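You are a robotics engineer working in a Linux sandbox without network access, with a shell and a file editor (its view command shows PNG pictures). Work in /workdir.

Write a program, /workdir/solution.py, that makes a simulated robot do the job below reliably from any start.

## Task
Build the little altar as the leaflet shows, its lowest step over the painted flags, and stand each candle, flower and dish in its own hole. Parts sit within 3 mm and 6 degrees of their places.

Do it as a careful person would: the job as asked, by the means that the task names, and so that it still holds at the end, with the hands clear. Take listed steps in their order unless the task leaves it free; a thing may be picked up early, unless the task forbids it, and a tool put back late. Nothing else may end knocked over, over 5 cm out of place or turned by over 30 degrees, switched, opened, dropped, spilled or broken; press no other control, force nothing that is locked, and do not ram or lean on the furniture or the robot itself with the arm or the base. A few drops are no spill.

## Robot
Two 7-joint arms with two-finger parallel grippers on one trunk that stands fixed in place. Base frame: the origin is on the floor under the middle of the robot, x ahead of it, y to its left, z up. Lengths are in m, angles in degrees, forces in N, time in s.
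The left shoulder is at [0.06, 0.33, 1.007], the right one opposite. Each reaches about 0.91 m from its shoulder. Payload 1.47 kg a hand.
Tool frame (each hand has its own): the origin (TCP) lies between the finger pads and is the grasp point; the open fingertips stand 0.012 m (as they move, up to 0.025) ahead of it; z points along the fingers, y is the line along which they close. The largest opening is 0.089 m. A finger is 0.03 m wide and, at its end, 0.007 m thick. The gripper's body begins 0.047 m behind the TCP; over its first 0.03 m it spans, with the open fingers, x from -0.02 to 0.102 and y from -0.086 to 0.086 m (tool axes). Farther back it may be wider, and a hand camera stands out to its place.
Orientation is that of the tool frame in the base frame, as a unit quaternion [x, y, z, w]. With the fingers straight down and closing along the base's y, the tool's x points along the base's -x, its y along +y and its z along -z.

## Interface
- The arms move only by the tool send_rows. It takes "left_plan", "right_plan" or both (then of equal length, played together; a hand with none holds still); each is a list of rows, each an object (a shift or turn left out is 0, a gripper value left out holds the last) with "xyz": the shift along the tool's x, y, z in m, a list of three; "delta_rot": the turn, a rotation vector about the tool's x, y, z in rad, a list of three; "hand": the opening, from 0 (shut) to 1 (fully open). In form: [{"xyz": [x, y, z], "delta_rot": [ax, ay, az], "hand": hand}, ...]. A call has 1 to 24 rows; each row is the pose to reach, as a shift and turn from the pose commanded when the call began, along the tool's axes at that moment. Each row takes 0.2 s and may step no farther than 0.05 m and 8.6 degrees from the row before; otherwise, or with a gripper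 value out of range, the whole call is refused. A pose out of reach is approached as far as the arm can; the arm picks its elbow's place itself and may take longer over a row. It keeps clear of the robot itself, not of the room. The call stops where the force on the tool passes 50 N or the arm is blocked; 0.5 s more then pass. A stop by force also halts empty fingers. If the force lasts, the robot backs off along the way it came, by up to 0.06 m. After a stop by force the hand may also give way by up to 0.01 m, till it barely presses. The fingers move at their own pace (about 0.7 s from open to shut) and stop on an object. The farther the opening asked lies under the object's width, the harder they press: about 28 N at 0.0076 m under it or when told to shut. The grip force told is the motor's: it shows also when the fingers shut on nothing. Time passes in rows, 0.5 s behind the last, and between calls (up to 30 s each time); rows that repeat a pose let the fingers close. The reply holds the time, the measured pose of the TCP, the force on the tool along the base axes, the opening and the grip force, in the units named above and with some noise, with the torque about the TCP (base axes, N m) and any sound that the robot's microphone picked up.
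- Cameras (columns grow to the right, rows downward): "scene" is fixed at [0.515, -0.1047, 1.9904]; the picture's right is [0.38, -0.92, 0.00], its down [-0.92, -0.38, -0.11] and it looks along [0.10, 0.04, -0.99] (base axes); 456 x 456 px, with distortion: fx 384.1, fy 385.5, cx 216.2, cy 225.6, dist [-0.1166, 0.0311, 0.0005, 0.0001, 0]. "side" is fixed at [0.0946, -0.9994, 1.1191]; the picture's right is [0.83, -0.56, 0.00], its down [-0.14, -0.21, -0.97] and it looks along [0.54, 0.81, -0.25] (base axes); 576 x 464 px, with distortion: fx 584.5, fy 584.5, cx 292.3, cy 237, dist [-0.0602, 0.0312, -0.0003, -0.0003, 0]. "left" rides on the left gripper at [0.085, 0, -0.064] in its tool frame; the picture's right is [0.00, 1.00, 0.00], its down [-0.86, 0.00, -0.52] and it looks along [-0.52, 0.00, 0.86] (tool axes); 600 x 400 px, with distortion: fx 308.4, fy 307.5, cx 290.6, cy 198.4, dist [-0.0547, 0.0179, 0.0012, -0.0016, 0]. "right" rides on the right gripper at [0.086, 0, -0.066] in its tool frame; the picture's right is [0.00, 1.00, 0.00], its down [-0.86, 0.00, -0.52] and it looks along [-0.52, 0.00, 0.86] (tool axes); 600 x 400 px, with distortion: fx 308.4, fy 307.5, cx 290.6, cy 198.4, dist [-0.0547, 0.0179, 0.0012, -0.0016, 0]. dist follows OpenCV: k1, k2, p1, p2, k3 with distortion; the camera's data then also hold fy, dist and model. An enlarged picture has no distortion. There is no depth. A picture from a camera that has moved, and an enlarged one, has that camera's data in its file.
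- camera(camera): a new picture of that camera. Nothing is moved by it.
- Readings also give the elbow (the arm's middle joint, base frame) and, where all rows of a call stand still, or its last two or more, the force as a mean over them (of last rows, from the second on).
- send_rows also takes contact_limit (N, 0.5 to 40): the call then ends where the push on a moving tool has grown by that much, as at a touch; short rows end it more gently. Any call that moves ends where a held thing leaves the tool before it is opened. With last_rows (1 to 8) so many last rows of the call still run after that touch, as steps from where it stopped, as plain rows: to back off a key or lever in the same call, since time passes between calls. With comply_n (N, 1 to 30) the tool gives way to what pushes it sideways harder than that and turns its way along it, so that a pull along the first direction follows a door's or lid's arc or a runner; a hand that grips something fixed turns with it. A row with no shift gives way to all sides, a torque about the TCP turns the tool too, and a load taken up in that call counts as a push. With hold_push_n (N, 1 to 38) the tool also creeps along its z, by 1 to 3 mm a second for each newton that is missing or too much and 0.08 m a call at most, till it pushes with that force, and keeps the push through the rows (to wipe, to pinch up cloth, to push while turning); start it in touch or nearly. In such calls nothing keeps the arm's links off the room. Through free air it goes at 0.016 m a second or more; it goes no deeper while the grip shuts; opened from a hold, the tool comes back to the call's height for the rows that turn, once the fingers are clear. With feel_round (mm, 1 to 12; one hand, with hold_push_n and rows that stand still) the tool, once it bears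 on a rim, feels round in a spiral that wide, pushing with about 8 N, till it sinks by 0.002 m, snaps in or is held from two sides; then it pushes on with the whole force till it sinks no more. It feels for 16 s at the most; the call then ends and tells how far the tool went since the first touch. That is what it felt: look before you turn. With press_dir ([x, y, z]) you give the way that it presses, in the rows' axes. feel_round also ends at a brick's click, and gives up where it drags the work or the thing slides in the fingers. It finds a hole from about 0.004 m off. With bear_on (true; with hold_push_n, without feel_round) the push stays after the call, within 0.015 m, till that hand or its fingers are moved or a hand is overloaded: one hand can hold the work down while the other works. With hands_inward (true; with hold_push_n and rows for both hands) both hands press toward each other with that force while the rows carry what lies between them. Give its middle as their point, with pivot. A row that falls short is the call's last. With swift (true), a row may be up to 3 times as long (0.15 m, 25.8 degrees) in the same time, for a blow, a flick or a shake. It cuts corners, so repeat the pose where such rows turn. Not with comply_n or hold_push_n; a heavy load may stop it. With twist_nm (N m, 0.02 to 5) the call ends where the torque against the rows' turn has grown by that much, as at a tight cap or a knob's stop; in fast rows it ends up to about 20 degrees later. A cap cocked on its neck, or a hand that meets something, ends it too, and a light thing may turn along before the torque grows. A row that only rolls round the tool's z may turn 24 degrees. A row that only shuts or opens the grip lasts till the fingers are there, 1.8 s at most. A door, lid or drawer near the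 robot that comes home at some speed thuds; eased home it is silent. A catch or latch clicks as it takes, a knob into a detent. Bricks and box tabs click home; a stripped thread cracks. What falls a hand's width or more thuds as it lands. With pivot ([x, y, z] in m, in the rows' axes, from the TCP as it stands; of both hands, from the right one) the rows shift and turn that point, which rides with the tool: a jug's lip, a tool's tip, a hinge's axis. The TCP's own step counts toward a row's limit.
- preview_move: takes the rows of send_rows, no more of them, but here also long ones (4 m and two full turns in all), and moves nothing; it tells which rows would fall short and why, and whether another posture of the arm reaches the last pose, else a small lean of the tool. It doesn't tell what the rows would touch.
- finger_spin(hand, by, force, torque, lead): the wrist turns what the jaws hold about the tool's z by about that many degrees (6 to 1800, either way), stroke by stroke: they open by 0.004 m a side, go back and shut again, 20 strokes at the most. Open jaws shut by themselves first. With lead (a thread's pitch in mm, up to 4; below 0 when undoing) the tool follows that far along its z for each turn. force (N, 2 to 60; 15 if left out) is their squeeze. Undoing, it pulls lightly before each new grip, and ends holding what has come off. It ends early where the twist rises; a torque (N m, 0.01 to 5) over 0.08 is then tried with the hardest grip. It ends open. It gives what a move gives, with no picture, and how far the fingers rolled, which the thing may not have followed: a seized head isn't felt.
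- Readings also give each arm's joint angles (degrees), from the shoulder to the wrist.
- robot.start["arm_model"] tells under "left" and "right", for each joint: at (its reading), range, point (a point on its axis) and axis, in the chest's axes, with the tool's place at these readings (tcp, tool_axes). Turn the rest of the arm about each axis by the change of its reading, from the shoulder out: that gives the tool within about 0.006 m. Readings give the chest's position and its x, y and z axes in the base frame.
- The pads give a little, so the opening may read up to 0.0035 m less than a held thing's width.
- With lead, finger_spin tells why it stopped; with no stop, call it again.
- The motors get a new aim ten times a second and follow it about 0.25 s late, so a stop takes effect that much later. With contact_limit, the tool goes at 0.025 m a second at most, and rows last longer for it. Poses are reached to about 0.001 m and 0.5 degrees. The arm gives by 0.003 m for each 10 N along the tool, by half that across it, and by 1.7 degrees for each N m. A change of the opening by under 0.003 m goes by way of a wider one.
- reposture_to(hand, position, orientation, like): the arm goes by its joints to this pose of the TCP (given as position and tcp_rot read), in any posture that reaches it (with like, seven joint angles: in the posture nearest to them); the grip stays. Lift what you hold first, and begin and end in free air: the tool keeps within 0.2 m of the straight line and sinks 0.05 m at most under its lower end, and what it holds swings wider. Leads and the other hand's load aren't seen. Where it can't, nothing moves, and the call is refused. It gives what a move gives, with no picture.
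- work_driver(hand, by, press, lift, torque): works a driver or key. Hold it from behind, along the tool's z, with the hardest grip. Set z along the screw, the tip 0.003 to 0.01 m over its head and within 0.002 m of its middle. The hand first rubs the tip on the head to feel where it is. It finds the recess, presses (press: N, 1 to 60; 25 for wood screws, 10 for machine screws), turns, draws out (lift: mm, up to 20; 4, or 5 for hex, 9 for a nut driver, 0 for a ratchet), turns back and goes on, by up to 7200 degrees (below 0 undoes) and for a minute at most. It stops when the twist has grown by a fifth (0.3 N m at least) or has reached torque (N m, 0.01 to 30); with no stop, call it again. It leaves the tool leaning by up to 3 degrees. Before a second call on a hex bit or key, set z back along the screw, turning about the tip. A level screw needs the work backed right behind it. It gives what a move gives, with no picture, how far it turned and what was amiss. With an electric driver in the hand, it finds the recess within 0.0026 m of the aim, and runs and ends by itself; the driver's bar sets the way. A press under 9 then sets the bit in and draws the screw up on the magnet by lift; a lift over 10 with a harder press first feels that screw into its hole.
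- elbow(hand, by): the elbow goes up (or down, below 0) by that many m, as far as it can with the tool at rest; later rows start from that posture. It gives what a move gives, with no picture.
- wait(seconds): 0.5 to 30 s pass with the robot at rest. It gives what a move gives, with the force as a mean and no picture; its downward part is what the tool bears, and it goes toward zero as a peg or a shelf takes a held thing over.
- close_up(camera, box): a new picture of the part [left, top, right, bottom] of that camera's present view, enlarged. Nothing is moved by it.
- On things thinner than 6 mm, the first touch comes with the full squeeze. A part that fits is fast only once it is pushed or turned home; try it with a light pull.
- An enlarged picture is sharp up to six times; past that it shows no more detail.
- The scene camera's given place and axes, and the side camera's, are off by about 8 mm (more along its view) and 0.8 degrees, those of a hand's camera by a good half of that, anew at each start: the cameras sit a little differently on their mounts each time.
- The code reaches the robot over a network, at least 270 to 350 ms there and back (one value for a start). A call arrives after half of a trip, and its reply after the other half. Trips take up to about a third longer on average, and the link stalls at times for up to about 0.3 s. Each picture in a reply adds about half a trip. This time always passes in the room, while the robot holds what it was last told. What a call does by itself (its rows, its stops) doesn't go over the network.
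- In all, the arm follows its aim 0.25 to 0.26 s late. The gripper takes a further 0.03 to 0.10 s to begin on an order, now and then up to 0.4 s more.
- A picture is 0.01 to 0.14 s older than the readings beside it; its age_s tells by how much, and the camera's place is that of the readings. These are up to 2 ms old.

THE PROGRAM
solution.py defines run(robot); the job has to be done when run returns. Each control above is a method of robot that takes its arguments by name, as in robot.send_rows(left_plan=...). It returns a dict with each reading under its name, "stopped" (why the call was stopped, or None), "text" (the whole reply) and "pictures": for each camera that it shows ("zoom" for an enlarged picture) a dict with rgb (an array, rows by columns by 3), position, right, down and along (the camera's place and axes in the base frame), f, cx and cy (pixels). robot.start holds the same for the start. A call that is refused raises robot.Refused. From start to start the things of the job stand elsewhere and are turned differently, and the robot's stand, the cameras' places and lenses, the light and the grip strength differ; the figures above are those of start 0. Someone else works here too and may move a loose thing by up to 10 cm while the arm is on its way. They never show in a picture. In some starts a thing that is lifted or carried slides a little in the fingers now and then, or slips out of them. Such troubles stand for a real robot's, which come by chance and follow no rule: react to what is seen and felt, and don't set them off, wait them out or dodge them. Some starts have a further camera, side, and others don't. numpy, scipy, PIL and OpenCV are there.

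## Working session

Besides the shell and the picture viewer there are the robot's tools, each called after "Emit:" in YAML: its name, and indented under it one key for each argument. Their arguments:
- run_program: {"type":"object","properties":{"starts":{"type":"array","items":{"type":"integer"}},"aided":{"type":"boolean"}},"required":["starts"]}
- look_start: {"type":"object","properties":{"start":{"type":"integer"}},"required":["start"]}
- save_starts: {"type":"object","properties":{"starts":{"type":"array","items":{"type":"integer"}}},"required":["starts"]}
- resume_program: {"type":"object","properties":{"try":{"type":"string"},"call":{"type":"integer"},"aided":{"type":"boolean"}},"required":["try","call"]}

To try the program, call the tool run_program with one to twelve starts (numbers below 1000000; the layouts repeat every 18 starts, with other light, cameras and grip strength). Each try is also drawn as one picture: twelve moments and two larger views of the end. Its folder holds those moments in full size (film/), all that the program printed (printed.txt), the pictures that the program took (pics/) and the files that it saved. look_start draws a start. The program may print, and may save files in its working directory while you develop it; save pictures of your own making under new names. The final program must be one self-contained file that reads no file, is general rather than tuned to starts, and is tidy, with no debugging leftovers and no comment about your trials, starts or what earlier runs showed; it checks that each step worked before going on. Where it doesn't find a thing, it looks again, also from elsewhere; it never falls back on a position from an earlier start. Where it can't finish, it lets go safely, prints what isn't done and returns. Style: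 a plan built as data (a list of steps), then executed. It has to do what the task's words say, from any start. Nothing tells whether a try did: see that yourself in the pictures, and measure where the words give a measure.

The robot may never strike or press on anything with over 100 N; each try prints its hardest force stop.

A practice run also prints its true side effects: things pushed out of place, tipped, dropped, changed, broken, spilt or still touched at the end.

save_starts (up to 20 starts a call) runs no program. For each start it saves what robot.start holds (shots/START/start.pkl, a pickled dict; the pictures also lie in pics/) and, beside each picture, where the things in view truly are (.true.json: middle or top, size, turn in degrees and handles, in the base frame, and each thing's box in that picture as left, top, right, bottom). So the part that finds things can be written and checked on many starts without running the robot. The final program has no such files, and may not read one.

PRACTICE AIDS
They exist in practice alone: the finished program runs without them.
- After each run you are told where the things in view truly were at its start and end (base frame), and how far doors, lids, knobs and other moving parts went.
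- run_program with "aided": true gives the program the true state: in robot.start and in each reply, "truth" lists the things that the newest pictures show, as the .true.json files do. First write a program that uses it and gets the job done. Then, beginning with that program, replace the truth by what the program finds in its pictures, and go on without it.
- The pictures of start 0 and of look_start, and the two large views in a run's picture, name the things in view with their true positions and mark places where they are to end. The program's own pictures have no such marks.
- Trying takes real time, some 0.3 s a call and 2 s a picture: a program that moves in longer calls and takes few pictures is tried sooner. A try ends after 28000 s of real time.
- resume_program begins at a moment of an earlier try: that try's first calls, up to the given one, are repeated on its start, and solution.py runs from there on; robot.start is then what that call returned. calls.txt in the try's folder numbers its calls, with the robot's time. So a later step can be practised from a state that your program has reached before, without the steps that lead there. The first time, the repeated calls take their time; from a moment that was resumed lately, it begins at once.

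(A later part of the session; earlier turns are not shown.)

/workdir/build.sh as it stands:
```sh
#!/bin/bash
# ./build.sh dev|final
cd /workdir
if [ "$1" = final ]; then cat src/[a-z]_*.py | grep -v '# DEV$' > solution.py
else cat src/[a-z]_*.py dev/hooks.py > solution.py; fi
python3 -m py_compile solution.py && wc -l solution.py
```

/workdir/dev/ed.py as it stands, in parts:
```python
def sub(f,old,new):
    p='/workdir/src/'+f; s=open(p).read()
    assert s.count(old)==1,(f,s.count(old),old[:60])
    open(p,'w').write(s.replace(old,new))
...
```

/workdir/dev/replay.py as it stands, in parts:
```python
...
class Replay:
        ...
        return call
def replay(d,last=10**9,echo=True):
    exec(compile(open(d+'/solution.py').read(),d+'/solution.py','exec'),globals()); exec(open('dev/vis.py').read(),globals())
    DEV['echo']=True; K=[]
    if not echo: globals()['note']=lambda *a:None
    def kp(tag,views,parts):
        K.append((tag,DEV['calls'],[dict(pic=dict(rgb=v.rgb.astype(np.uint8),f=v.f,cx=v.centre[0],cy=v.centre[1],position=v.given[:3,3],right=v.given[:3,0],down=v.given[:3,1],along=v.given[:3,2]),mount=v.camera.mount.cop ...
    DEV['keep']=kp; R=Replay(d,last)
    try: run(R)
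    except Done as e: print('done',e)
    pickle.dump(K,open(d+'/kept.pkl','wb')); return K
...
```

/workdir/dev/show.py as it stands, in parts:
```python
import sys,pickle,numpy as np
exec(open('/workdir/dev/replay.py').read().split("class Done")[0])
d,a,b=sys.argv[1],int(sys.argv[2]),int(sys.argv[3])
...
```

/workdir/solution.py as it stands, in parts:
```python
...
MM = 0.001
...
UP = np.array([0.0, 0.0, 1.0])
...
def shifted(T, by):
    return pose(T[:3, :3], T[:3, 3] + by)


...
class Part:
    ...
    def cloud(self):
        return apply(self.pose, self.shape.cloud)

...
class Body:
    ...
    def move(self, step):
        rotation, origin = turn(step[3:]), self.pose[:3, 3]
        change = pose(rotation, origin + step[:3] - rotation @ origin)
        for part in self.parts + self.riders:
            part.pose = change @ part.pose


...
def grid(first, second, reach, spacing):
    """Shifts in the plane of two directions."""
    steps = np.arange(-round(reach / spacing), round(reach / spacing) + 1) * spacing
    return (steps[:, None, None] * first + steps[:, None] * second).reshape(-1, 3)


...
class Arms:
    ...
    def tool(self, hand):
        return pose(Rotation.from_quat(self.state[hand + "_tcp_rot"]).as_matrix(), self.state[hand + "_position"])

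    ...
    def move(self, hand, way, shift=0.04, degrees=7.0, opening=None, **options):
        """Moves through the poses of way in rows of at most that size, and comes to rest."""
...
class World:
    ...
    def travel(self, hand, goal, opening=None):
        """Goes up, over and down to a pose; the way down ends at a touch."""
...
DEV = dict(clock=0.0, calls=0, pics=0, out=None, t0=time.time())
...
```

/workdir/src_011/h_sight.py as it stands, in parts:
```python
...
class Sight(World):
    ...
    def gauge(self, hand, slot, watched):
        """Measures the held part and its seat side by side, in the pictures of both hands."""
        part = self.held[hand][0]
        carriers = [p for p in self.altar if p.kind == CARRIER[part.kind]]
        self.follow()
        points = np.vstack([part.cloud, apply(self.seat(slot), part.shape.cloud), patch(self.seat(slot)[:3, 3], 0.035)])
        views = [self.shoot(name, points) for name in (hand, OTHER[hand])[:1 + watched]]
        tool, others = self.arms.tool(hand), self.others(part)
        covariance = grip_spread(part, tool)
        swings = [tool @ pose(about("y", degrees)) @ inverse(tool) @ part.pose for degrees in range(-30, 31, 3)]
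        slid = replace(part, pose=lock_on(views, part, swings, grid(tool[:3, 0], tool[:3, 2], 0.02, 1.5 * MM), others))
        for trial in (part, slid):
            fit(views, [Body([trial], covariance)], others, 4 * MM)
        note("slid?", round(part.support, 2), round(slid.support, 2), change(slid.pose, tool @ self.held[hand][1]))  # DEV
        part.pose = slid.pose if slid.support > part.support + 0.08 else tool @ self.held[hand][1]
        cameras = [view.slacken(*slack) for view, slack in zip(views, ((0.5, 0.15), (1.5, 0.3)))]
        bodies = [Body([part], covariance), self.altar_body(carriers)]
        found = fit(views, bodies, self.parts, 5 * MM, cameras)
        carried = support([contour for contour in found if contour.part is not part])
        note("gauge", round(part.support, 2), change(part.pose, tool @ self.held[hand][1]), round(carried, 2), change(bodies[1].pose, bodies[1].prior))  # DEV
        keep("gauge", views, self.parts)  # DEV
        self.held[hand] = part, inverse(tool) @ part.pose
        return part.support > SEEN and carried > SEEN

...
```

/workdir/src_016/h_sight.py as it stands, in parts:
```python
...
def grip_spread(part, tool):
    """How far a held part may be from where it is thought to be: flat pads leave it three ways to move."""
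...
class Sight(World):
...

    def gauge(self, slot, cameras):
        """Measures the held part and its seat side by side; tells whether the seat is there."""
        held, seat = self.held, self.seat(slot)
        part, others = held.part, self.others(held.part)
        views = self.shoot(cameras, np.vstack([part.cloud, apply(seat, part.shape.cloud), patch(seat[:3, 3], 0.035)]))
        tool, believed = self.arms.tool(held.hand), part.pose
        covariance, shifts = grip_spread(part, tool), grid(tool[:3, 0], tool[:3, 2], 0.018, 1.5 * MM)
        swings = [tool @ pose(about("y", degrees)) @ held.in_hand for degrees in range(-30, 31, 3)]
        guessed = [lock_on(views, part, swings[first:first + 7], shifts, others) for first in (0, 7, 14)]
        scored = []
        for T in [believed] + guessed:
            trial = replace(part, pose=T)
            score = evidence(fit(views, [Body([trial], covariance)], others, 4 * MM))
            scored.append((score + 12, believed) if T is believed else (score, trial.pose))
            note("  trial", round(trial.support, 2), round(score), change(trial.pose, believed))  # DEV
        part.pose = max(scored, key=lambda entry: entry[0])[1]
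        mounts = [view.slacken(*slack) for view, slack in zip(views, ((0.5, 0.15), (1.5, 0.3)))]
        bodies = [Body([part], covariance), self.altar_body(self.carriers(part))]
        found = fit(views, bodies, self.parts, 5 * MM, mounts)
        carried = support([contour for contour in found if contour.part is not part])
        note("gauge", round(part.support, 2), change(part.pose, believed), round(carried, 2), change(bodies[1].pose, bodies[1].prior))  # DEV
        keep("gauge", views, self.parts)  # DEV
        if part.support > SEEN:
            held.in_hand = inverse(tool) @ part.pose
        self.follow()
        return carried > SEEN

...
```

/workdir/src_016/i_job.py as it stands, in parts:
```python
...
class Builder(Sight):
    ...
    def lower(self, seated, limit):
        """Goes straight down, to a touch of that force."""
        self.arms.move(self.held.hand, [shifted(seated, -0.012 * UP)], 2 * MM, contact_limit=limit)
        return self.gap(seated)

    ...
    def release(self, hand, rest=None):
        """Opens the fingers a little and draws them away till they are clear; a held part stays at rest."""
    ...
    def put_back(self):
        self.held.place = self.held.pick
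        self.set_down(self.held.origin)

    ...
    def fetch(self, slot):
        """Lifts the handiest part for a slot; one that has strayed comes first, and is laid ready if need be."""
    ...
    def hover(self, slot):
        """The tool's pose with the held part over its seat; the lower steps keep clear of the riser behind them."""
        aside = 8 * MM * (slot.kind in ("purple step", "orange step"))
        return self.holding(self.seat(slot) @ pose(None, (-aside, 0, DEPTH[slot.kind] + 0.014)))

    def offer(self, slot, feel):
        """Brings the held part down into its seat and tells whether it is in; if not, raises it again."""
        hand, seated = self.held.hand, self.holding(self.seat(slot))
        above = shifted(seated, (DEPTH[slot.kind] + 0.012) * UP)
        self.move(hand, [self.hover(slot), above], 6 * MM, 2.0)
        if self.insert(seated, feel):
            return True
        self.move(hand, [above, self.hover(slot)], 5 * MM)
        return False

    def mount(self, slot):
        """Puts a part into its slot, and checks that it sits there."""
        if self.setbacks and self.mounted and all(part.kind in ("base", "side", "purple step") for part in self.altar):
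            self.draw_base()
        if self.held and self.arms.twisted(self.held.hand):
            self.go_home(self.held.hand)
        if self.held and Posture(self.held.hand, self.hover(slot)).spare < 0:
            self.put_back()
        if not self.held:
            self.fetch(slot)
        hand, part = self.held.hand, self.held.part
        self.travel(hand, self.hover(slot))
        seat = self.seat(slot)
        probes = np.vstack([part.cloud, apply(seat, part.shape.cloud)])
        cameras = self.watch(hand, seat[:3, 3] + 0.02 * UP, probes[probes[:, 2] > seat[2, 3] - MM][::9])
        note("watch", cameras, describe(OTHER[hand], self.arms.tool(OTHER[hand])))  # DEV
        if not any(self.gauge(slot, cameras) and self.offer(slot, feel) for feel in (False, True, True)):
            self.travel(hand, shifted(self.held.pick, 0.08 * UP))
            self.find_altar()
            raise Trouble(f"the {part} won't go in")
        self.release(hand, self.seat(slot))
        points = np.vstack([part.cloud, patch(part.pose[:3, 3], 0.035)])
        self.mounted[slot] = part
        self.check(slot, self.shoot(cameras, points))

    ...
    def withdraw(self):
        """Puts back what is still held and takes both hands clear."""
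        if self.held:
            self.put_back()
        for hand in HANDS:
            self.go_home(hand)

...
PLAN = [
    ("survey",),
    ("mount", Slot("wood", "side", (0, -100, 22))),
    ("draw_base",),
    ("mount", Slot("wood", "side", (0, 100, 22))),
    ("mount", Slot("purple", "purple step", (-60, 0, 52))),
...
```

View /workdir/runs/016_start132/film.png

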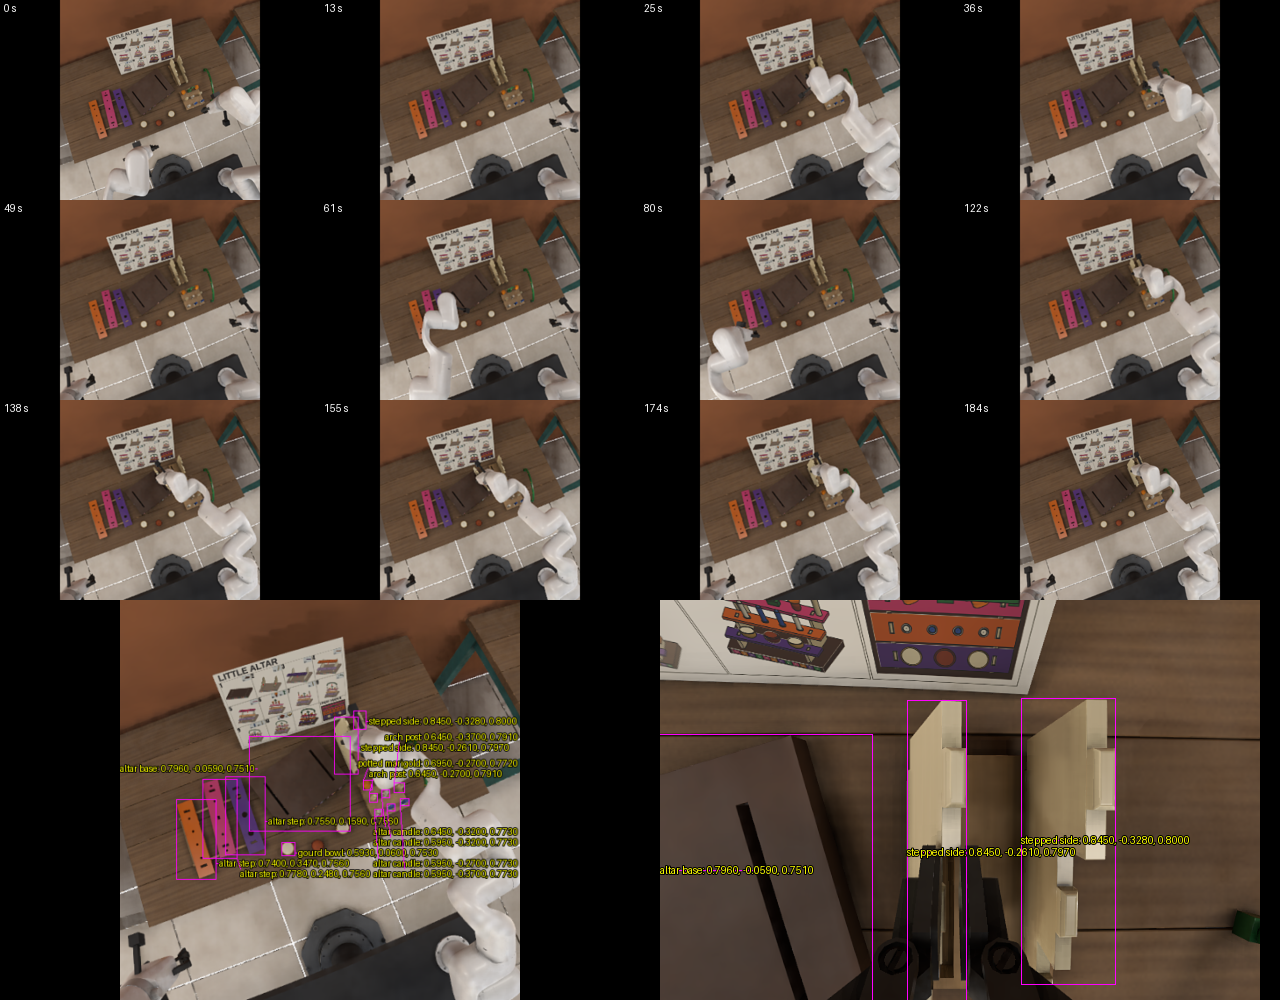

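```bash
cd /workdir && export OMP_NUM_THREADS=1; sed -n 46,264p src/c_fit.py
```

```text
class View:
    """One undistorted picture, with the grippers that may hide things in it."""

    def __init__(self, picture, camera, blockers=()):
        self.rgb = np.asarray(picture["rgb"], np.float32)
        self.size = np.array(self.rgb.shape[1::-1])
        self.f = picture["f"]
        self.centre = np.array([picture["cx"], picture["cy"]])
        axes = np.array([picture["right"], picture["down"], picture["along"]]).T
        self.given = pose(Rotation.from_matrix(axes).as_matrix(), picture["position"])
        self.camera, self.blockers = camera, list(blockers)
        self.maps = {}

    @property
    def pose(self):
        return self.given @ self.camera.mount

    def project(self, points):
        local = apply(inverse(self.pose), points)
        depth = np.maximum(local[..., 2], 1e-3)
        return local[..., :2] / depth[..., None] * self.f + self.centre, depth

    def slacken(self, shift, degrees):
        """Lets this view alone shift a little in a fit, so that only what it shows side by side counts."""
        self.given = self.pose
        self.camera = Camera(np.r_[[shift * MM] * 3, [degrees * DEG] * 3], table_colour=self.camera.table_colour)
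        return self.camera

    def at_height(self, pixels, z):
        T = self.pose
        rays = np.c_[(pixels - self.centre) / self.f, np.ones(len(pixels))] @ T[:3, :3].T
        return T[:3, 3] + rays * ((z - T[2, 3]) / np.minimum(rays[:, 2], -1e-3))[:, None]

    def contains(self, pixels, border=4):
        return ((pixels > border) & (pixels < self.size - 1 - border)).all(-1)

    def hidden(self, points, parts, grippers=True):
        eye = self.pose[:3, 3]
        rays, length = unit(points - eye), np.linalg.norm(points - eye, axis=1)
        hit = np.full(len(points), np.inf)
        for solid, T in self.blockers * grippers + [(p.shape, p.pose) for p in parts]:
            hit = np.minimum(hit, solid.first_hit(apply(inverse(T), eye), rays @ T[:3, :3]))
        return hit < length - 1.5 * MM


def sample(image, pixels):
    """An image's values at an array of pixel places."""
    grid = pixels.reshape(len(pixels), -1, 2).astype(np.float32)
    values = cv2.remap(image, grid, None, cv2.INTER_LINEAR, borderMode=cv2.BORDER_REPLICATE)
    return values.reshape(pixels.shape[:-1] + image.shape[2:])


class Contour:
    """The edge points of a part that a view should show, with their normals pointing off the part."""

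    def __init__(self, view, part, others=(), whole=False):
        shape, T = part.shape, part.pose
        sight = unit(apply(inverse(T), view.pose[:3, 3]) - shape.points)
        first, second = (shape.first * sight).sum(1), (shape.second * sight).sum(1)
        outline = np.where(shape.rim, first > 0.2, first * second < 0)
        crease = shape.sharp & ~shape.rim & (first > 0.15) & (second > 0.15)
        pick = np.flatnonzero((outline | crease) & ((shape.points[:, 2] > -1e-4) | (not part.sunk)))
        across = np.cross(shape.tangents[pick], sight[pick])
        length = shape.lengths[pick] * np.linalg.norm(across, axis=1)
        outward = shape.second[pick] + ~shape.rim[pick, None] * shape.first[pick]
        across = unit(across * np.sign((across * outward).sum(1))[:, None]) @ T[:3, :3].T
        points = apply(T, shape.points[pick])
        pixels, depth = view.project(points)
        seen = (view.contains(pixels) | whole) & (depth > 0.02)
        seen[seen] = ~view.hidden(points[seen] + 0.4 * MM * across[seen], [part, *others], not whole)
        self.view, self.part, pick = view, part, pick[seen]
        self.local, self.outline, self.painted = shape.points[pick], outline[pick], shape.painted[pick]
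        self.unsure = 0.5 * (part.shaded | ~self.painted)
        self.length, self.pixels, self.scale = length[seen], pixels[seen], view.f / depth[seen]
        self.slack = np.where(shape.lumpy[pick], 2.5 * MM, 0)
        tangent = unit(view.project(points[seen] + 1e-4 * shape.tangents[pick] @ T[:3, :3].T)[0] - self.pixels)
        self.normals = tangent[:, ::-1] * [1, -1]
        off = view.project(points[seen] + 1e-4 * across[seen])[0] - self.pixels
        self.normals *= np.sign((self.normals * off).sum(1))[:, None]

    def scan(self, reach):
        """Lists the picture's edges across each point: how far off they lie (px) and how much they count."""
        count = int(np.clip((reach + self.slack.max()) * np.median(self.scale), 3, 70)) + 3
        steps = np.arange(-count, count + 1.0)
        line = self.pixels[:, None] + steps[:, None] * self.normals[:, None]
        side = self.normals[:, None, ::-1] * [1, -1]
        colours = np.mean([sample(self.view.rgb, line + k * side) for k in (-1.5, 0, 1.5)], axis=0)
        slope = np.linalg.norm(colours[:, 2:] - colours[:, :-2], axis=2)
        before, peak, after = slope[:, :-2], slope[:, 1:-1], slope[:, 2:]
        fine = 0.5 * (before - after) / np.minimum(before - 2 * peak + after, -1e-3)
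        contrast = peak / (np.linalg.norm(colours[:, 2:-2], axis=2) + 30)
        strength = np.where((peak >= before) & (peak > after), contrast ** 2 / (contrast ** 2 + 0.1 ** 2), 0)
        like = likeness(colours, self.part.colour, self.view.camera) * self.painted[:, None]
        inside, outside = np.maximum(like[:, :-4], self.unsure[:, None]), like[:, 4:]
        strength *= np.where(self.outline[:, None], (0.15 + 0.85 * inside) * (1 - 0.72 * outside), 0.4 * inside + 0.05)
        self.offsets = steps[2:-2] + np.clip(fine, -0.5, 0.5)
        self.strength = strength * self.view.contains(line[:, 2:-2], 1)

    def offset(self):
        """How far each point has moved along its normal since the scan, in px."""
        return ((self.view.project(apply(self.part.pose, self.local))[0] - self.pixels) * self.normals).sum(1)

    def match(self, width):
        """The gap (px) from each point to its likeliest edge within about width (m), and its weight."""
        gaps = self.offsets - self.offset()[:, None]
        score = self.strength * np.exp(-0.5 * (gaps / np.maximum((width + self.slack) * self.scale, 0.8)[:, None]) ** 2)
        best = np.arange(len(score)), score.argmax(1)
        return gaps[best], score[best]

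    def pin(self, part):
        """Keeps just the edges that match now, as what this view says about that part."""
        gap, score = self.match(0.5 * MM)
        self.offsets, self.strength, self.part = (gap + self.offset())[:, None], score[:, None], part

    def pull(self):
        """The points in the base frame, and how their offsets change as they move there."""
        T, points = self.view.pose, apply(self.part.pose, self.local)
        lean = -((self.pixels - self.view.centre) / self.view.f * self.normals).sum(1)
        return points, np.c_[self.normals, lean] @ T[:3, :3].T * self.scale[:, None]


def doubt(shift, degrees, axes=None):
    """The covariance of a pose from its spreads in mm and degrees, along the given axes."""
    spread = np.diag(np.r_[np.broadcast_to(shift, 3) * MM, np.broadcast_to(degrees, 3) * DEG] ** 2)
    axes = np.kron(np.eye(2), np.eye(3) if axes is None else axes)
    return axes @ spread @ axes.T


class Body:
    """Parts that move as one in a fit, and how far they may be from where they are thought to be.

    Riders move along, but their edges aren't used.
    """

    def __init__(self, parts, covariance, riders=()):
        self.parts, self.covariance = list(parts), covariance
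        self.riders = [part for part in riders if part not in self.parts]
        self.prior, self.weight = self.pose.copy(), np.linalg.inv(covariance)

    @property
    def pose(self):
        return self.parts[0].pose

    def move(self, step):
        rotation, origin = turn(step[3:]), self.pose[:3, 3]
        change = pose(rotation, origin + step[:3] - rotation @ origin)
        for part in self.parts + self.riders:
            part.pose = change @ part.pose


def contours(views, parts, scene, reach):
    found = [Contour(view, part, [p for p in scene if p is not part]) for view in views for part in parts
             if view.contains(view.project(part.cloud)[0]).any()]
    found = [c for c in found if len(c.pixels) > 3]
    for contour in found:
        contour.scan(reach)
    return found


def solve(found, bodies, cameras, widths):
    """Moves the bodies, and the cameras' mounts, till the contours lie on the edges that they scanned."""
    size = 6 * (len(bodies) + len(cameras))
    slot = {part: i for i, body in enumerate(bodies) for part in body.parts}
    slot.update({camera: len(bodies) + i for i, camera in enumerate(cameras)})
    spans = np.arange(size).reshape(-1, 6)
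    for width in widths:
        normal, right = np.zeros((size, size)), np.zeros(size)
        for body, span in zip(bodies, spans):
            normal[np.ix_(span, span)], right[span] = body.weight, body.weight @ difference(body.prior, body.pose)
        for camera in cameras:
            span = spans[slot[camera]]
            normal[span, span], right[span] = camera.doubt ** -2, difference(pose(), camera.mount) / camera.doubt ** 2
        for c in found:
            gap, score = c.match(width)
            points, pull = c.pull()
            rows = np.c_[pull, np.cross(points - bodies[slot[c.part]].pose[:3, 3], pull)]
            span = spans[slot[c.part]]
            if c.view.camera in cameras:
                eye, axes = c.view.pose[:3, 3], c.view.given[:3, :3]
                rows = np.c_[rows, -pull @ axes, -np.cross(points - eye, pull) @ axes]
                span = np.r_[span, spans[slot[c.view.camera]]]
            noise = (0.5 * min(width, 2 * MM) + c.slack) * c.scale
            weight = score * c.length / (6 * MM) / (0.3 ** 2 + noise ** 2)
            normal[np.ix_(span, span)] += (rows.T * weight) @ rows
            right[span] += (rows.T * weight) @ gap
        covariance = np.linalg.inv(normal)
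        step = covariance @ right
        for body, span in zip(bodies, spans):
            body.move(step[span])
            body.covariance = covariance[np.ix_(span, span)]
        for camera in cameras:
            camera.mount = moved(camera.mount, step[spans[slot[camera]]])


def fit(views, bodies, scene, reach, cameras=()):
    """Lays the bodies' edges on those in the views, from at most about reach away."""
    parts = [part for body in bodies for part in body.parts]
    for widths in (np.geomspace(reach / 2, 0.6 * MM, 7), np.geomspace(1.0 * MM, 0.3 * MM, 5)):
        found = contours(views, parts, scene, 2.5 * widths[0])
        solve(found, bodies, cameras, widths)
    for part in parts:
        part.support = support([c for c in found if c.part is part])
    return found


def support(found, width=0.5 * MM):
    """The share of the outline in view that lies on fitting edges."""
    shown = sum((c.length * c.outline * np.minimum(c.match(width)[1] / 0.4, 1)).sum() for c in found)
    return shown / (sum((c.length * c.outline).sum() for c in found) + 10 * MM)


def evidence(found):
    """The length (mm) of model edge that lies on fitting edges, less that which doesn't."""
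    total = 0.0
    for c in found:
        hit = np.minimum(c.match(0.5 * MM)[1] / 0.4, 1)
        total += c.length @ np.where(c.outline, hit - np.where(c.painted, 0.55, 0.3), 0.5 * hit - 0.15)
    return total / MM
```

```bash
cd /workdir && export OMP_NUM_THREADS=1; cat src/d_find.py; for r in 126 128 207; do echo == $r; grep -A8 -B3 "purple step slipped" runs/016_start$r/log.txt | sed 's/array//g; s/  */ /g' | cut -c1-170; done
```

```text
# ---------------------------------------------------------------- finding parts

# A colour is a line, from shade to glare, through (log red/green, log blue/green, log brightness), all
# taken relative to the table's colour; before the line stand its tolerances in hue and in brightness.
COLOURS = {
    "purple": (0.10, 0.6, [(0.2, 0.75, -0.6), (0.2, 1.02, 0.1), (-0.08, 0.5, 0.55)]),
    "pink": (0.10, 0.6, [(0.9, 0.55, -0.4), (0.8, 0.8, 0.35), (0.08, 0.38, 0.9)]),
    "orange": (0.08, 0.35, [(0.55, -1.2, -0.4), (0.43, -0.7, 0.1), (0.33, -0.25, 0.4), (0.03, 0.13, 0.9)]),
    "green": (0.12, 0.6, [(-1.0, -0.42, -0.4), (-0.55, -0.25, -0.4), (-0.7, -0.15, 0), (-0.38, 0.17, 0.6)]),
    "blue": (0.12, 0.6, [(-0.35, 0.55, -0.7), (-0.57, 0.82, 0), (-0.35, 0.6, 0.5)]),
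    "yellow": (0.09, 0.5, [(0.42, -1.15, -0.4), (0.26, -0.8, 0.25)]),
    "red": (0.09, 0.4, [(0.7, -0.3, -0.6), (0.5, -0.1, 0), (0.25, 0.05, 0.4)]),
    "white": (0.05, 0.25, [(-0.21, 0.22, 1.0), (-0.16, 0.18, 0.55), (-0.08, 0.08, 0.2)]),
    "cream": (0.06, 0.25, [(-0.21, 0.16, 1.0), (-0.1, -0.15, 0.65), (0.05, -0.5, 0)]),
    "wood": (0.05, 0.2, [(-0.16, 0.09, 0.85), (-0.14, 0.03, 0.55), (-0.08, -0.04, 0.25)]),
    "brown": (0.045, 0.25, [(-0.04, 0.16, 0), (0.04, 0.09, -0.25)]),
    "table": (0.04, 0.2, [(0, 0, 0.2), (0.02, -0.03, -0.4)]),
}


def likeness(colours, name, camera):
    """How well each pixel's colour fits the named one, 0 to 1."""
    hue, light, line = COLOURS[name]
    logs = np.log(colours / camera.table_colour + 0.03)
    scale = np.array([hue, hue, light], np.float32)
    x = np.stack([logs[..., 0] - logs[..., 1], logs[..., 2] - logs[..., 1], logs.mean(-1)], -1) / scale
    line = np.array(line, np.float32) / scale
    square = np.inf
    for a, b in zip(line, line[1:]):
        share = np.clip((x - a) @ (b - a) / ((b - a) @ (b - a)), 0, 1)
        square = np.minimum(square, ((x - a - share[..., None] * (b - a)) ** 2).sum(-1))
    return np.exp(-0.5 * square).astype(np.float32)


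def colour_map(view, name):
    if name not in view.maps:
        view.maps[name] = likeness(cv2.GaussianBlur(view.rgb, (0, 0), 0.7), name, view.camera)
    return view.maps[name]


def direction_map(view, blur):
    """The picture's edges as (cos, sin) of twice their normal's angle, widened by blur px."""
    if blur not in view.maps:
        logs = np.log(cv2.GaussianBlur(view.rgb, (0, 0), 0.7) + 20)
        gx, gy = (cv2.Sobel(logs, cv2.CV_32F, *order) / 8 for order in ((1, 0), (0, 1)))
        tensor = np.dstack([(gx * gx - gy * gy).sum(2), (2 * gx * gy).sum(2), (gx * gx + gy * gy).sum(2)])
        tensor = cv2.GaussianBlur(tensor, (0, 0), blur)
        view.maps[blur] = tensor[..., :2] / (tensor[..., 2:] + 0.004 / blur)
    return view.maps[blur]


def unclaimed(view, parts):
    """The pixels in which neither a gripper nor one of these parts is expected."""
    mask = np.ones(view.rgb.shape[:2], np.uint8)
    for solid, T in view.blockers + [(p.shape, p.pose) for p in parts]:
        for hull in solid.hulls:
            pixels, depth = view.project(apply(T, hull.points))
            if depth.min() > 0.01:
                cv2.fillConvexPoly(mask, cv2.convexHull(pixels.clip(-9999, 9999).round().astype(np.int32)), 0)
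    return mask > 0


def grain(part):
    """How closely a part's possible places must be tried."""
    return np.clip(part.shape.radius / 40, 1.5 * MM, 4 * MM)


def outline_scores(view, part, shifts, others=None):
    """How well a part's outline fits the view after each of some small shifts. others may hide it."""
    contour = Contour(view, part, others or (), whole=others is None)
    pick = np.flatnonzero(contour.outline)
    if len(pick) < 8:
        return np.zeros(len(shifts))
    length = contour.length[pick].cumsum()
    pick = pick[np.searchsorted(length, (np.arange(48) + 0.5) / 48 * length[-1])]
    normal, apart = contour.normals[pick], np.maximum(2.5 * MM * contour.scale[pick, None], 2)
    at = view.project(apply(part.pose, contour.local[pick]) + shifts[:, None])[0]
    twice = np.c_[normal[:, 0] ** 2 - normal[:, 1] ** 2, 2 * normal[:, 0] * normal[:, 1]]
    blur = int(np.clip(round(0.8 * grain(part) * np.median(contour.scale)), 1, 8))
    edge = np.maximum((sample(direction_map(view, blur), at) * twice).sum(2), 0)
    inside, outside = (sample(colour_map(view, part.colour), at + k * apart * normal) * contour.painted[pick]
                       for k in (-1, 1))
    inside = np.maximum(inside, contour.unsure[pick])
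    return (edge * (0.25 + 0.75 * inside) * (1 - 0.5 * outside) * view.contains(at)).mean(1)


def grid(first, second, reach, spacing):
    """Shifts in the plane of two directions."""
    steps = np.arange(-round(reach / spacing), round(reach / spacing) + 1) * spacing
    return (steps[:, None, None] * first + steps[:, None] * second).reshape(-1, 3)


def lock_on(views, part, poses, shifts, others=None):
    """Of some poses, each with each shift, the one at which the views together show the part best."""
    scored = []
    for T in poses:
        score = sum(outline_scores(view, replace(part, pose=T), shifts, others) for view in views)
        scored.append((score.max(), shifted(T, shifts[score.argmax()])))
    return max(scored, key=lambda entry: entry[0])[1]


def guesses(view, part, rests, known, near, radius, count):
    """The likeliest poses of a part in one view. rests: its possible poses, but for their x and y."""
    height = apply(rests[0], ANCHORS[part.kind])[2]
    scale = view.f / view.project(view.at_height(view.size[None] / 2, height))[1][0]
    stride = max(1, round(grain(part) * scale))
    coloured = (colour_map(view, part.colour) > 0.45) & unclaimed(view, known)
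    seeds = view.at_height(np.argwhere(coloured[::stride, ::stride])[:, ::-1] * stride, height)
    reach = np.min([np.linalg.norm((seeds - shoulder(hand))[:, :2], axis=1) for hand in HANDS], axis=0)
    seeds = seeds[(np.linalg.norm(seeds[:, :2] - near[:2], axis=1) < radius) & (reach < 0.87)]
    tiles, found = (seeds[:, :2] // 0.08) @ [1, 1000], []
    for tile, rest in itertools.product(np.unique(tiles), rests):
        places = (seeds[tiles == tile] - apply(rest, ANCHORS[part.kind])) * [1, 1, 0]
        score = outline_scores(view, replace(part, pose=shifted(rest, places.mean(0))), places - places.mean(0))
        for _ in range(3):
            best = score.argmax()
            found.append((score[best], shifted(rest, places[best])))
            score = np.where(np.linalg.norm(places - places[best], axis=1) < 0.02, 0, score)
    chosen = []
    for score, T in sorted(found, key=lambda guess: -guess[0]):
        if score > 0.12 and len(chosen) < count and not any(alike(part, T, other, 8 * MM) for other in chosen):
            chosen.append(T)
    return chosen


def alike(part, A, B, within):
    """Whether a part fills the same room at both poses."""
    points = apply(inverse(B) @ A, part.shape.cloud[::7])
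    return part.shape.distance(points).max() < within


# A point of each part whose pixel has the part's colour from any side.
ANCHORS = {kind: np.array(point) * MM for kind, point in {
    "base": (0, 0, 22), "side": (30, 0, 35), "purple step": (0, 34, 8), "orange step": (0, 0, 8),
    "pink step": (0, 30, 8), "marigold": (0, 0, 33), "cross": (0, 0, 70), "post": (0, 0, 60),
    "arch": (0, 0, 70), "candle": (0, 0, 38), "bowl": (0, 0, 20), "pot": (0, 0, 22)}.items()}


def commonest(colours):
    """The colour that most of these pixels share."""
    logs = np.log(colours + 2)
    x = np.c_[logs[:, 0] - logs[:, 1], logs[:, 2] - logs[:, 1], logs.mean(1) / 8] / 0.035
    tried = x[::max(1, len(x) // 150)]
    best = tried[np.argmax([(np.abs(x - t).max(1) < 1).sum() for t in tried])]
    return np.median(colours[np.abs(x - best).max(1) < 1.3], axis=0)


def resting(kind, level, lean=np.eye(3), sunk=False):
    """A part's poses, all the way round, when it leans like that and rests on a surface at that height."""
    shape = SHAPES[kind]
    height = level - (0 if sunk else (shape.corners @ lean[2]).min())
    upright = lean[2, 2] > 0.99 or lean[2, 2] < -0.99
    if upright and kind in ROUND:
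        return [pose(lean, (0, 0, height))]
    span = 180 if upright and kind != "side" else 360
    count = int(span * DEG * shape.radius / (9 * MM))
    return [pose(about("z", yaw) @ lean, (0, 0, height)) for yaw in np.linspace(-span / 2, span / 2, count, False)]


ROUND = ("marigold", "post", "candle", "bowl", "pot")


def search(part, views, rests, known, spread, near, radius, scouts=4, count=3):
    """Copies of a part, fitted wherever the first views (scouts) seem to show one; the best comes first."""
    tried, found = [], []
    shifts = grid(*np.eye(3)[:2], 0.25 * part.shape.radius, grain(part))
    for view in views[:scouts]:
        for T in guesses(view, part, rests, known, near, radius, count):
            T = lock_on(views, part, [T], shifts, known)
            if not any(alike(part, T, other, 3 * MM) for other in tried):
                trial = replace(part, pose=T)
                fit(views, [Body([trial], spread)], known, max(6 * MM, 0.07 * part.shape.radius))
                tried += [T, trial.pose]
                if not any(overlap(trial, other) for other in known):
                    found.append(trial)
    best = []
    for trial in sorted(found, key=lambda p: -p.support):
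        if not any(overlap(trial, other) for other in best):
            best.append(trial)
    return best


def overlap(a, b):
    """Whether two parts reach deep into each other."""
    if np.linalg.norm(a.middle - b.middle) > a.shape.radius + b.shape.radius:
        return False
    depth = b.shape.distance(apply(inverse(b.pose) @ a.pose, a.shape.cloud[a.shape.cloud[:, 2] >= 0]))
    return (depth < -2.5 * MM).mean() > 0.03 or (a.kind == b.kind and (depth < 3 * MM).mean() > 0.3)


def calibrate(views, landmarks, spread):
    """Finds how the views' cameras sit: matches each landmark in each view alone, then all together."""
    pinned = []
    for view, part in itertools.product(views, landmarks):
        if view.contains(view.project(part.cloud)[0]).mean() < 0.3:
            continue
        trial = replace(part, pose=lock_on([view], part, [part.pose], grid(*np.eye(3)[:2], 45 * MM, 3 * MM)))
        others = [other for other in landmarks if other is not part]
        found = fit([view], [Body([trial], spread(part) + doubt(5, 0.5))], others, 12 * MM)
        if trial.support > 0.55:
            found[0].pin(part)
            pinned += found
    cameras = list({view.camera for view in views})
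    solve(pinned, [Body([part], spread(part)) for part in landmarks], cameras, np.geomspace(60 * MM, 0.5 * MM, 12))
    return pinned
== 126
[146 p30 345s c56] refit purple step 0.97 (0.5 0.3 0.9|-0.6 0.1 -0.0)
[149 p30 352s c56] grip 0.0558 [-0.8, 0.5, -0.1] (-0.2 0.3 -0.7|-0.1 0.2 0.1)
[154 p30 365s c56] STOP stopped in row 7 (left hand): the held thing left the tool; the commanded pose is now the measured one
[154 p30 365s c56] TROUBLE the purple step slipped out of the fingers 
[168 p34 394s c58] settled 0.04 (-1.5 -1.0 -31.1|1.4 -2.1 0.9)
[168 p34 394s c60] seek purple step 0 0.752 [((0.89), ([0.714, 0.147, 0.756]))]
[168 p34 394s c60] goal [ 0.624 -0.06 0.74 ] (-4.0 0.2 -0.0|-0.0 0.0 1.1)
[168 p34 394s c61] take purple step left 0.7 <0.714 0.148 0.766 yaw-5 lean0 sp47 q[ 1 58 11]> <0.568 -0.059 0.806 yaw-91 lean-0 sp83 q[ 0 55 -54]>
[171 p35 404s c61] refit purple step 0.96 (0.6 -0.1 0.9|0.4 0.0 -0.0)
[174 p35 411s c61] grip 0.0562 [-0.5, -0.5, -0.2] (0.1 0.7 -0.3|-0.0 -0.1 0.3)
[180 p35 431s c61] watch ('left', 'right') <0.353 -0.059 0.965 yaw-180 lean-32 sp354 q[ -39 42 -100]>
[183 p37 432s c62] trial 0.88 346 (0.4 1.3 -1.0|0.2 -1.0 0.0)
== 128
[144 p29 345s c53] take purple step left 1.1 <0.741 0.175 0.768 yaw-3 lean10 sp67 q[-3 42 13]> <0.568 -0.058 0.808 yaw-91 lean10 sp108 q[ 12 46 -64]>
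[147 p30 352s c53] refit purple step 0.97 (-0.2 -0.0 0.2|0.0 -0.0 -0.0)
[151 p30 362s c53] grip 0.0556 [-0.4, 0.0, 0.1] (2.2 -1.0 0.2|0.2 0.3 0.1)
[152 p30 365s c53] TROUBLE the purple step slipped out of the fingers 
[168 p34 400s c55] settled 0.94 (-2.6 0.5 -19.3|-0.1 -0.3 -0.1)
[168 p34 400s c55] goal [ 0.624 -0.06 0.74 ] (-4.1 -1.4 0.0|0.0 0.0 1.0)
[168 p34 400s c55] take purple step left 1.1 <0.740 0.175 0.768 yaw-3 lean10 sp68 q[-3 42 13]> <0.568 -0.058 0.808 yaw-91 lean10 sp108 q[ 12 46 -64]>
[171 p35 408s c55] refit purple step 0.97 (-0.0 0.2 0.1|-0.1 0.0 -0.0)
[174 p35 414s c55] grip 0.0562 [0.1, 0.6, 0.0] (-0.3 -1.0 0.5|0.2 0.1 -0.1)
[180 p35 435s c56] watch ('left', 'right') <0.355 -0.057 0.963 yaw180 lean-32 sp352 q[ -39 42 -100]>
[183 p37 436s c57] trial 0.96 416 (-0.0 0.9 -0.3|-0.1 0.2 0.0)
[183 p37 436s c57] trial 0.28 -276 (-0.1 0.8 12.8|11.4 0.1 -0.1)
== 207
[165 p34 399s c59] take purple step left 0.7 <0.684 0.163 0.763 yaw-2 lean-4 sp61 q[ 1 59 13]> <0.567 -0.058 0.805 yaw-91 lean0 sp85 q[ 0 55 -53]>
[170 p35 411s c59] refit purple step 0.97 (-0.1 0.1 0.2|-0.1 -0.1 -0.1)
[173 p35 418s c60] grip 0.0557 [0.2, 0.0, -0.1] (-0.4 0.4 0.1|-0.0 -0.1 0.1)
[174 p35 421s c60] TROUBLE the purple step slipped out of the fingers 
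[190 p39 456s c62] settled 0.94 (-0.6 0.7 -19.6|0.1 0.4 -0.1)
[190 p39 456s c62] goal [ 0.624 -0.06 0.739] (-2.6 -1.3 -0.1|0.0 -0.0 0.8)
[190 p39 456s c62] take purple step left 0.7 <0.683 0.164 0.763 yaw-2 lean-4 sp62 q[ 1 59 12]> <0.567 -0.058 0.805 yaw-91 lean0 sp85 q[ 0 55 -53]>
[193 p40 463s c62] refit purple step 0.97 (-0.0 0.1 0.1|-0.1 -0.1 -0.0)
[196 p40 470s c62] grip 0.0557 [0.4, 0.1, 0.4] (-0.0 0.2 0.2|0.0 0.1 -0.1)
[202 p40 490s c63] watch ('left', 'right') <0.291 -0.059 0.997 yaw-180 lean-32 sp357 q[-35 56 -96]>
[205 p42 492s c63] trial 0.77 207 (-0.1 -1.2 -0.6|-0.2 0.1 0.0)
[205 p42 492s c63] trial 0.21 -333 (-0.5 -2.1 10.4|11.3 1.9 -0.2)
```

```bash
cd /workdir && export OMP_NUM_THREADS=1; cat > /tmp/e.py <<'EOF'
exec(open('dev/ed.py').read())
sub('h_sight.py','''    def gauge(self, slot, cameras):
        """Measures the held part and its seat side by side; tells whether the seat is there."""''','''    def gauge(self, slot, cameras, sag):
        """Measures the held part, which may hang lower by sag, and its seat side by side; tells if that is there."""''')
sub('h_sight.py','''        covariance, shifts = grip_spread(part, tool), grid(tool[:3, 0], tool[:3, 2], 0.018, 1.5 * MM)
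''','''        covariance = grip_spread(part, tool)
        shifts = grid(tool[:3, 0], tool[:3, 2], 0.018 + sag / 2, 1.5 * MM) - sag / 2 * UP
''')
sub('i_job.py','''        self.move(hand, [self.hover(slot), above], 6 * MM, 2.0)
''','''        self.move(hand, [self.hover(slot), above], 5 * MM, 2.0, contact_limit=7)
''')
sub('i_job.py','''        if not self.held:
            self.fetch(slot)
        hand, part = self.held.hand, self.held.part
        self.travel(hand, self.hover(slot))
''','''        sag = 0.04 if self.held else 0     # a part that is still held after a trouble may have slid far down
        if not self.held:
            self.fetch(slot)
        hand, part = self.held.hand, self.held.part
        self.travel(hand, shifted(self.hover(slot), sag * UP))
''')
sub('i_job.py','''        if not any(self.gauge(slot, cameras) and self.offer(slot, feel) for feel in (False, True, True)):
''','''        if sag:
            self.gauge(slot, cameras, sag)
            self.move(hand, [self.hover(slot)], 5 * MM, 2.0, contact_limit=7)
        if not any(self.gauge(slot, cameras) and self.offer(slot, feel) for feel in (False, True, True)):
''')
sub('h_sight.py','def gauge(self, slot, cameras, sag):','def gauge(self, slot, cameras, sag=0.0):')
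sub('i_job.py','''        """Puts back what is still held and takes both hands clear."""
        if self.held:
            self.put_back()
''','''        """Puts back what is still held or, failing that, sets it straight down; takes both hands clear."""
        if self.held and self.setbacks < 2:
            self.put_back()
        elif self.held:
            hand = self.held.hand
            self.lower(shifted(self.arms.aims[hand], (self.table.height - self.held.part.cloud[:, 2].min()) * UP), 5)
            self.release(hand, self.held.part.pose)
''')
EOF
python3 /tmp/e.py; cat > dev/cut.py <<'EOF'

# ---- DEV: only the sides
del PLAN[4:-1]
EOF
./build.sh dev; cat dev/cut.py >> solution.py
```

```text
1955 solution.py
```

Emit:
run_program:
  starts: [132]
  aided: true

```text
start 132: the program ran to its end; ended at 355 s after 148 calls; force stops 0; side effects: none; picture: runs/017_start132/film.png
truly, at the start (base frame, m): altar base middle [0.796, -0.059, 0.751], turned -74.0 degrees; stepped side middle [0.845, -0.272, 0.8], turned -90.0 degrees; stepped side middle [0.845, -0.328, 0.8], turned -90.0 degrees; altar step middle [0.755, 0.159, 0.756], turned 0.0 degrees; altar step middle [0.74, 0.347, 0.756], turned 0.0 degrees; altar step middle [0.778, 0.248, 0.756], turned -4.0 degrees; wooden cross middle [0.695, -0.32, 0.799], turned -90.0 degrees; arch post middle [0.645, -0.27, 0.791], turned -90.0 degrees; potted marigold middle [0.695, -0.27, 0.772], turned -90.0 degrees; altar candle middle [0.645, -0.32, 0.773], turned -90.0 degrees; altar candle middle [0.595, -0.32, 0.773], turned -90.0 degrees; gourd bowl middle [0.593, 0.06, 0.753], turned -71.0 degrees; arch post middle [0.645, -0.37, 0.791], turned -90.0 degrees; potted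 marigold middle [0.695, -0.37, 0.772], turned -90.0 degrees; altar candle middle [0.595, -0.27, 0.773], turned -90.0 degrees; altar candle middle [0.595, -0.37, 0.773], turned -90.0 degrees
truly, at the end (base frame, m): altar base middle [0.627, -0.06, 0.751], turned -90.0 degrees; stepped side middle [0.626, -0.16, 0.802], turned -90.0 degrees; stepped side middle [0.628, 0.04, 0.802], turned -90.0 degrees; altar step middle [0.755, 0.159, 0.756], turned 0.0 degrees; altar step middle [0.74, 0.347, 0.756], turned 0.0 degrees; altar step middle [0.778, 0.248, 0.756], turned -4.0 degrees; wooden cross middle [0.695, -0.32, 0.799], turned -90.0 degrees; arch post middle [0.645, -0.27, 0.791], turned -90.0 degrees; potted marigold middle [0.695, -0.27, 0.772], turned -90.0 degrees; altar candle middle [0.645, -0.32, 0.773], turned -90.0 degrees; altar candle middle [0.595, -0.32, 0.773], turned -90.0 degrees; gourd bowl middle [0.571, 0.231, 0.753], turned -57.0 degrees; arch post middle [0.645, -0.37, 0.791], turned -90.0 degrees; potted marigold middle [0.695, -0.37, 0.772], turned -90.0 degrees; altar candle middle [0.595, -0.27, 0.773], turned -90.0 degrees; altar candle middle [0.595, -0.37, 0.773], turned -90.0 degrees
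The altar is built.
```

```bash
cd /workdir && export OMP_NUM_THREADS=1; sed -n 22,60p runs/017_start132/log.txt | sed 's/array//g; s/  */ /g' | cut -c1-170; ls runs/017_start132/pics | head -30
```

```text
[44 p13 89s c44] flags {-1: (0.6906577693040992), 1: 0.08}
[44 p13 89s c44] == mount wood side at (0, -100, 22)
[44 p13 89s c44] take side right 2.5 <0.853 -0.273 0.822 yaw-0 lean30 sp43 q[-5 27 8]> <0.832 -0.153 0.824 yaw16 lean30 sp46 q[ 4 27 -7]>
[47 p14 124s c44] refit side 0.87 (0.1 -0.2 -0.3|0.0 0.0 -0.0)
[50 p14 132s c44] grip 0.0081 [0.1, 1.2, 0.5] (-0.2 0.2 -0.1|0.3 -0.0 0.4)
[55 p14 146s c44] watch ('right', 'left') <0.745 -0.016 0.907 yaw120 lean-32 sp48 q[ 28 42 126]>
[58 p16 147s c45] trial 0.31 -166 (-0.0 -0.0 -0.5|0.1 -0.3 -0.1)
[58 p16 147s c45] trial 0.27 -181 (-15.7 -4.6 -9.5|-4.0 13.9 -0.1)
[58 p16 147s c45] trial 0.86 234 (-0.1 -0.1 -11.7|0.1 -0.3 -0.0)
[58 p16 147s c45] trial 0.31 -140 (10.4 2.9 -19.8|3.3 -11.2 0.0)
[58 p16 147s c45] gauge 0.92 (-0.6 -0.2 -12.2|0.1 -0.2 -0.0) 0.68 (-0.6 1.0 -0.2|-0.0 0.0 0.0)
[60 p16 155s c45] gap (0.5 -0.3 0.2|-0.2 -0.3 -0.3) [0.5, 0.4, -0.4] stopped in row 18 (right hand): the force on the tool changed by as much as was asked; the commanded 
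[65 p18 161s c45] misfit 0.95 (0.6 -0.2 0.4|-0.0 0.0 -0.2) wood side
[65 p18 161s c45] == draw_base
[65 p18 161s c45] goal [ 0.624 -0.06 0.74 ] (-171.7 -1.4 0.3|0.0 -0.0 -16.2)
[65 p18 161s c46] park bowl [ 0.568 -0.524 0.746] 0.0
[65 p18 161s c47] take bowl right 0.2 <0.591 -0.140 0.773 yaw52 lean0 sp161 q[ 0 41 -32]> <0.568 -0.524 0.773 yaw15 lean0 sp181 q[ 0 39 -36]>
[69 p19 172s c47] refit bowl 0.8 (0.1 -0.1 0.6|-0.0 0.0 1.0)
[72 p19 179s c47] grip 0.0435 [-0.1, -0.7, 0.2] (-0.4 0.0 0.3|0.1 0.1 0.1)
[77 p19 194s c47] gap (-0.2 0.2 0.6|0.1 0.0 0.1) [0.4, -0.1, 0.3] stopped in row 9 (right hand): the force on the tool changed by as much as was asked; the commanded pose
[79 p19 198s c48] park bowl [0.568 0.232 0.746] 0.0
[79 p19 198s c48] take bowl left 0.0 <0.593 0.060 0.773 yaw-28 lean0 sp127 q[ 0 45 -1]> <0.568 0.232 0.773 yaw-15 lean0 sp207 q[ 0 37 -4]>
[82 p20 203s c48] refit bowl 0.54 (-2.5 1.0 -0.6|-0.0 -0.0 0.1)
[85 p20 210s c48] grip 0.0437 [-1.1, 0.8, -0.5] (-0.2 -0.1 1.5|0.1 -0.0 -0.1)
[90 p20 222s c48] gap (-0.0 -0.4 0.4|-0.1 -0.1 -0.1) [-0.5, 1.0, 0.7] stopped in row 10 (left hand): the force on the tool changed by as much as was asked; the commanded 
[92 p20 226s c49] park pot [0.568 0.436 0.746] 0.0
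[92 p20 226s c49] take pot left 0.0 <0.564 -0.038 0.773 yaw-30 lean0 sp101 q[ 0 49 6]> <0.568 0.436 0.773 yaw15 lean0 sp206 q[ 0 37 3]>
[95 p21 231s c49] refit pot 0.64 (-0.6 -0.4 -0.9|-0.0 -0.0 -1.3)
[98 p21 237s c49] grip 0.0434 [-0.6, -0.4, 0.8] (0.1 0.3 0.4|0.1 0.1 0.1)
[103 p21 251s c49] gap (0.2 0.0 3.0|-0.0 0.2 0.1) [-0.7, 0.7, 0.0] stopped in row 8 (left hand): the force on the tool changed by as much as was asked; the commanded pose
[104 p21 252s c49] gap (0.5 0.0 3.0|-0.0 0.2 0.1) [-0.4, -0.3, 1.5] stopped in row 4 (left hand): the force on the tool changed by as much as was asked; the commanded pos
[106 p21 256s c49] take side right 4.5 <0.831 -0.152 0.824 yaw16 lean20 sp13 q[ 2 49 -4]> <0.632 -0.160 0.824 yaw-0 lean20 sp202 q[-16 21 32]>
[110 p22 263s c49] altar 0.92 (-0.1 -0.6 -0.0|0.0 0.0 -0.0)
[113 p22 271s c49] grip 0.0081 [0.2, -0.3, 0.4] (1.0 1.5 0.5|-0.2 0.1 0.0)
[115 p22 282s c49] drawn None (1.2 -1.0 -0.3|0.0 0.0 -0.2)
[124 p24 299s c50] altar 0.73 (1.7 0.3 0.0|0.0 -0.0 -0.2)
[124 p24 299s c50] == mount wood side at (0, 100, 22)
[124 p24 299s c50] take side right 3.4 <0.853 -0.329 0.822 yaw0 lean20 sp12 q[ 0 49 0]> <0.636 0.039 0.824 yaw-0 lean20 sp105 q[-20 36 50]>
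[127 p25 306s c50] refit side 0.87 (-0.0 -0.1 -0.3|0.0 0.0 -0.1)
000_left.json
000_left.png
000_right.json
000_right.png
000_scene.json
000_scene.png
000_side.json
000_side.png
005_zoom.json
005_zoom.png
007_zoom.json
007_zoom.png
009_zoom.json
009_zoom.png
015_zoom.json
015_zoom.png
019_zoom.json
019_zoom.png
023_zoom.json
023_zoom.png
026_zoom.json
026_zoom.png
031_zoom.json
031_zoom.png
039_zoom.json
039_zoom.png
043_zoom.json
043_zoom.png
047_zoom.json
047_zoom.png
```

```bash
cd /workdir && sed -n 50,58p runs/016_start132/calls.txt | cut -c1-200; cat > dev/resume.py <<'EOF'

# ---- DEV: replays a recorded try up to a call, then goes on with the live robot
exec(open('/workdir/dev/replay.py').read().split("def replay(")[0])
class Resumed:
    def __init__(s, robot):
        s.robot, s.old, s.Refused = robot, Replay('/workdir/runs/' + RESUME[0]), robot.Refused
        s.start = s.old.start
    def __getattr__(s, name):
        return getattr(s.old if s.old.i < RESUME[1] else s.robot, name)
_run = run
def run(robot): return _run(Resumed(robot))
EOF
./build.sh dev; cat dev/cut.py dev/resume.py >> solution.py; echo "RESUME = ('016_start132', 53)" >> solution.py
```

```text
50 131.1 s send_rows
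51 133.9 s send_rows
52 135.5 s send_rows
53 137.9 s send_rows
54 139.5 s send_rows
55 141.0 s send_rows
56 142.5 s send_rows
57 144.0 s send_rows
58 145.6 s send_rows
1955 solution.py
```

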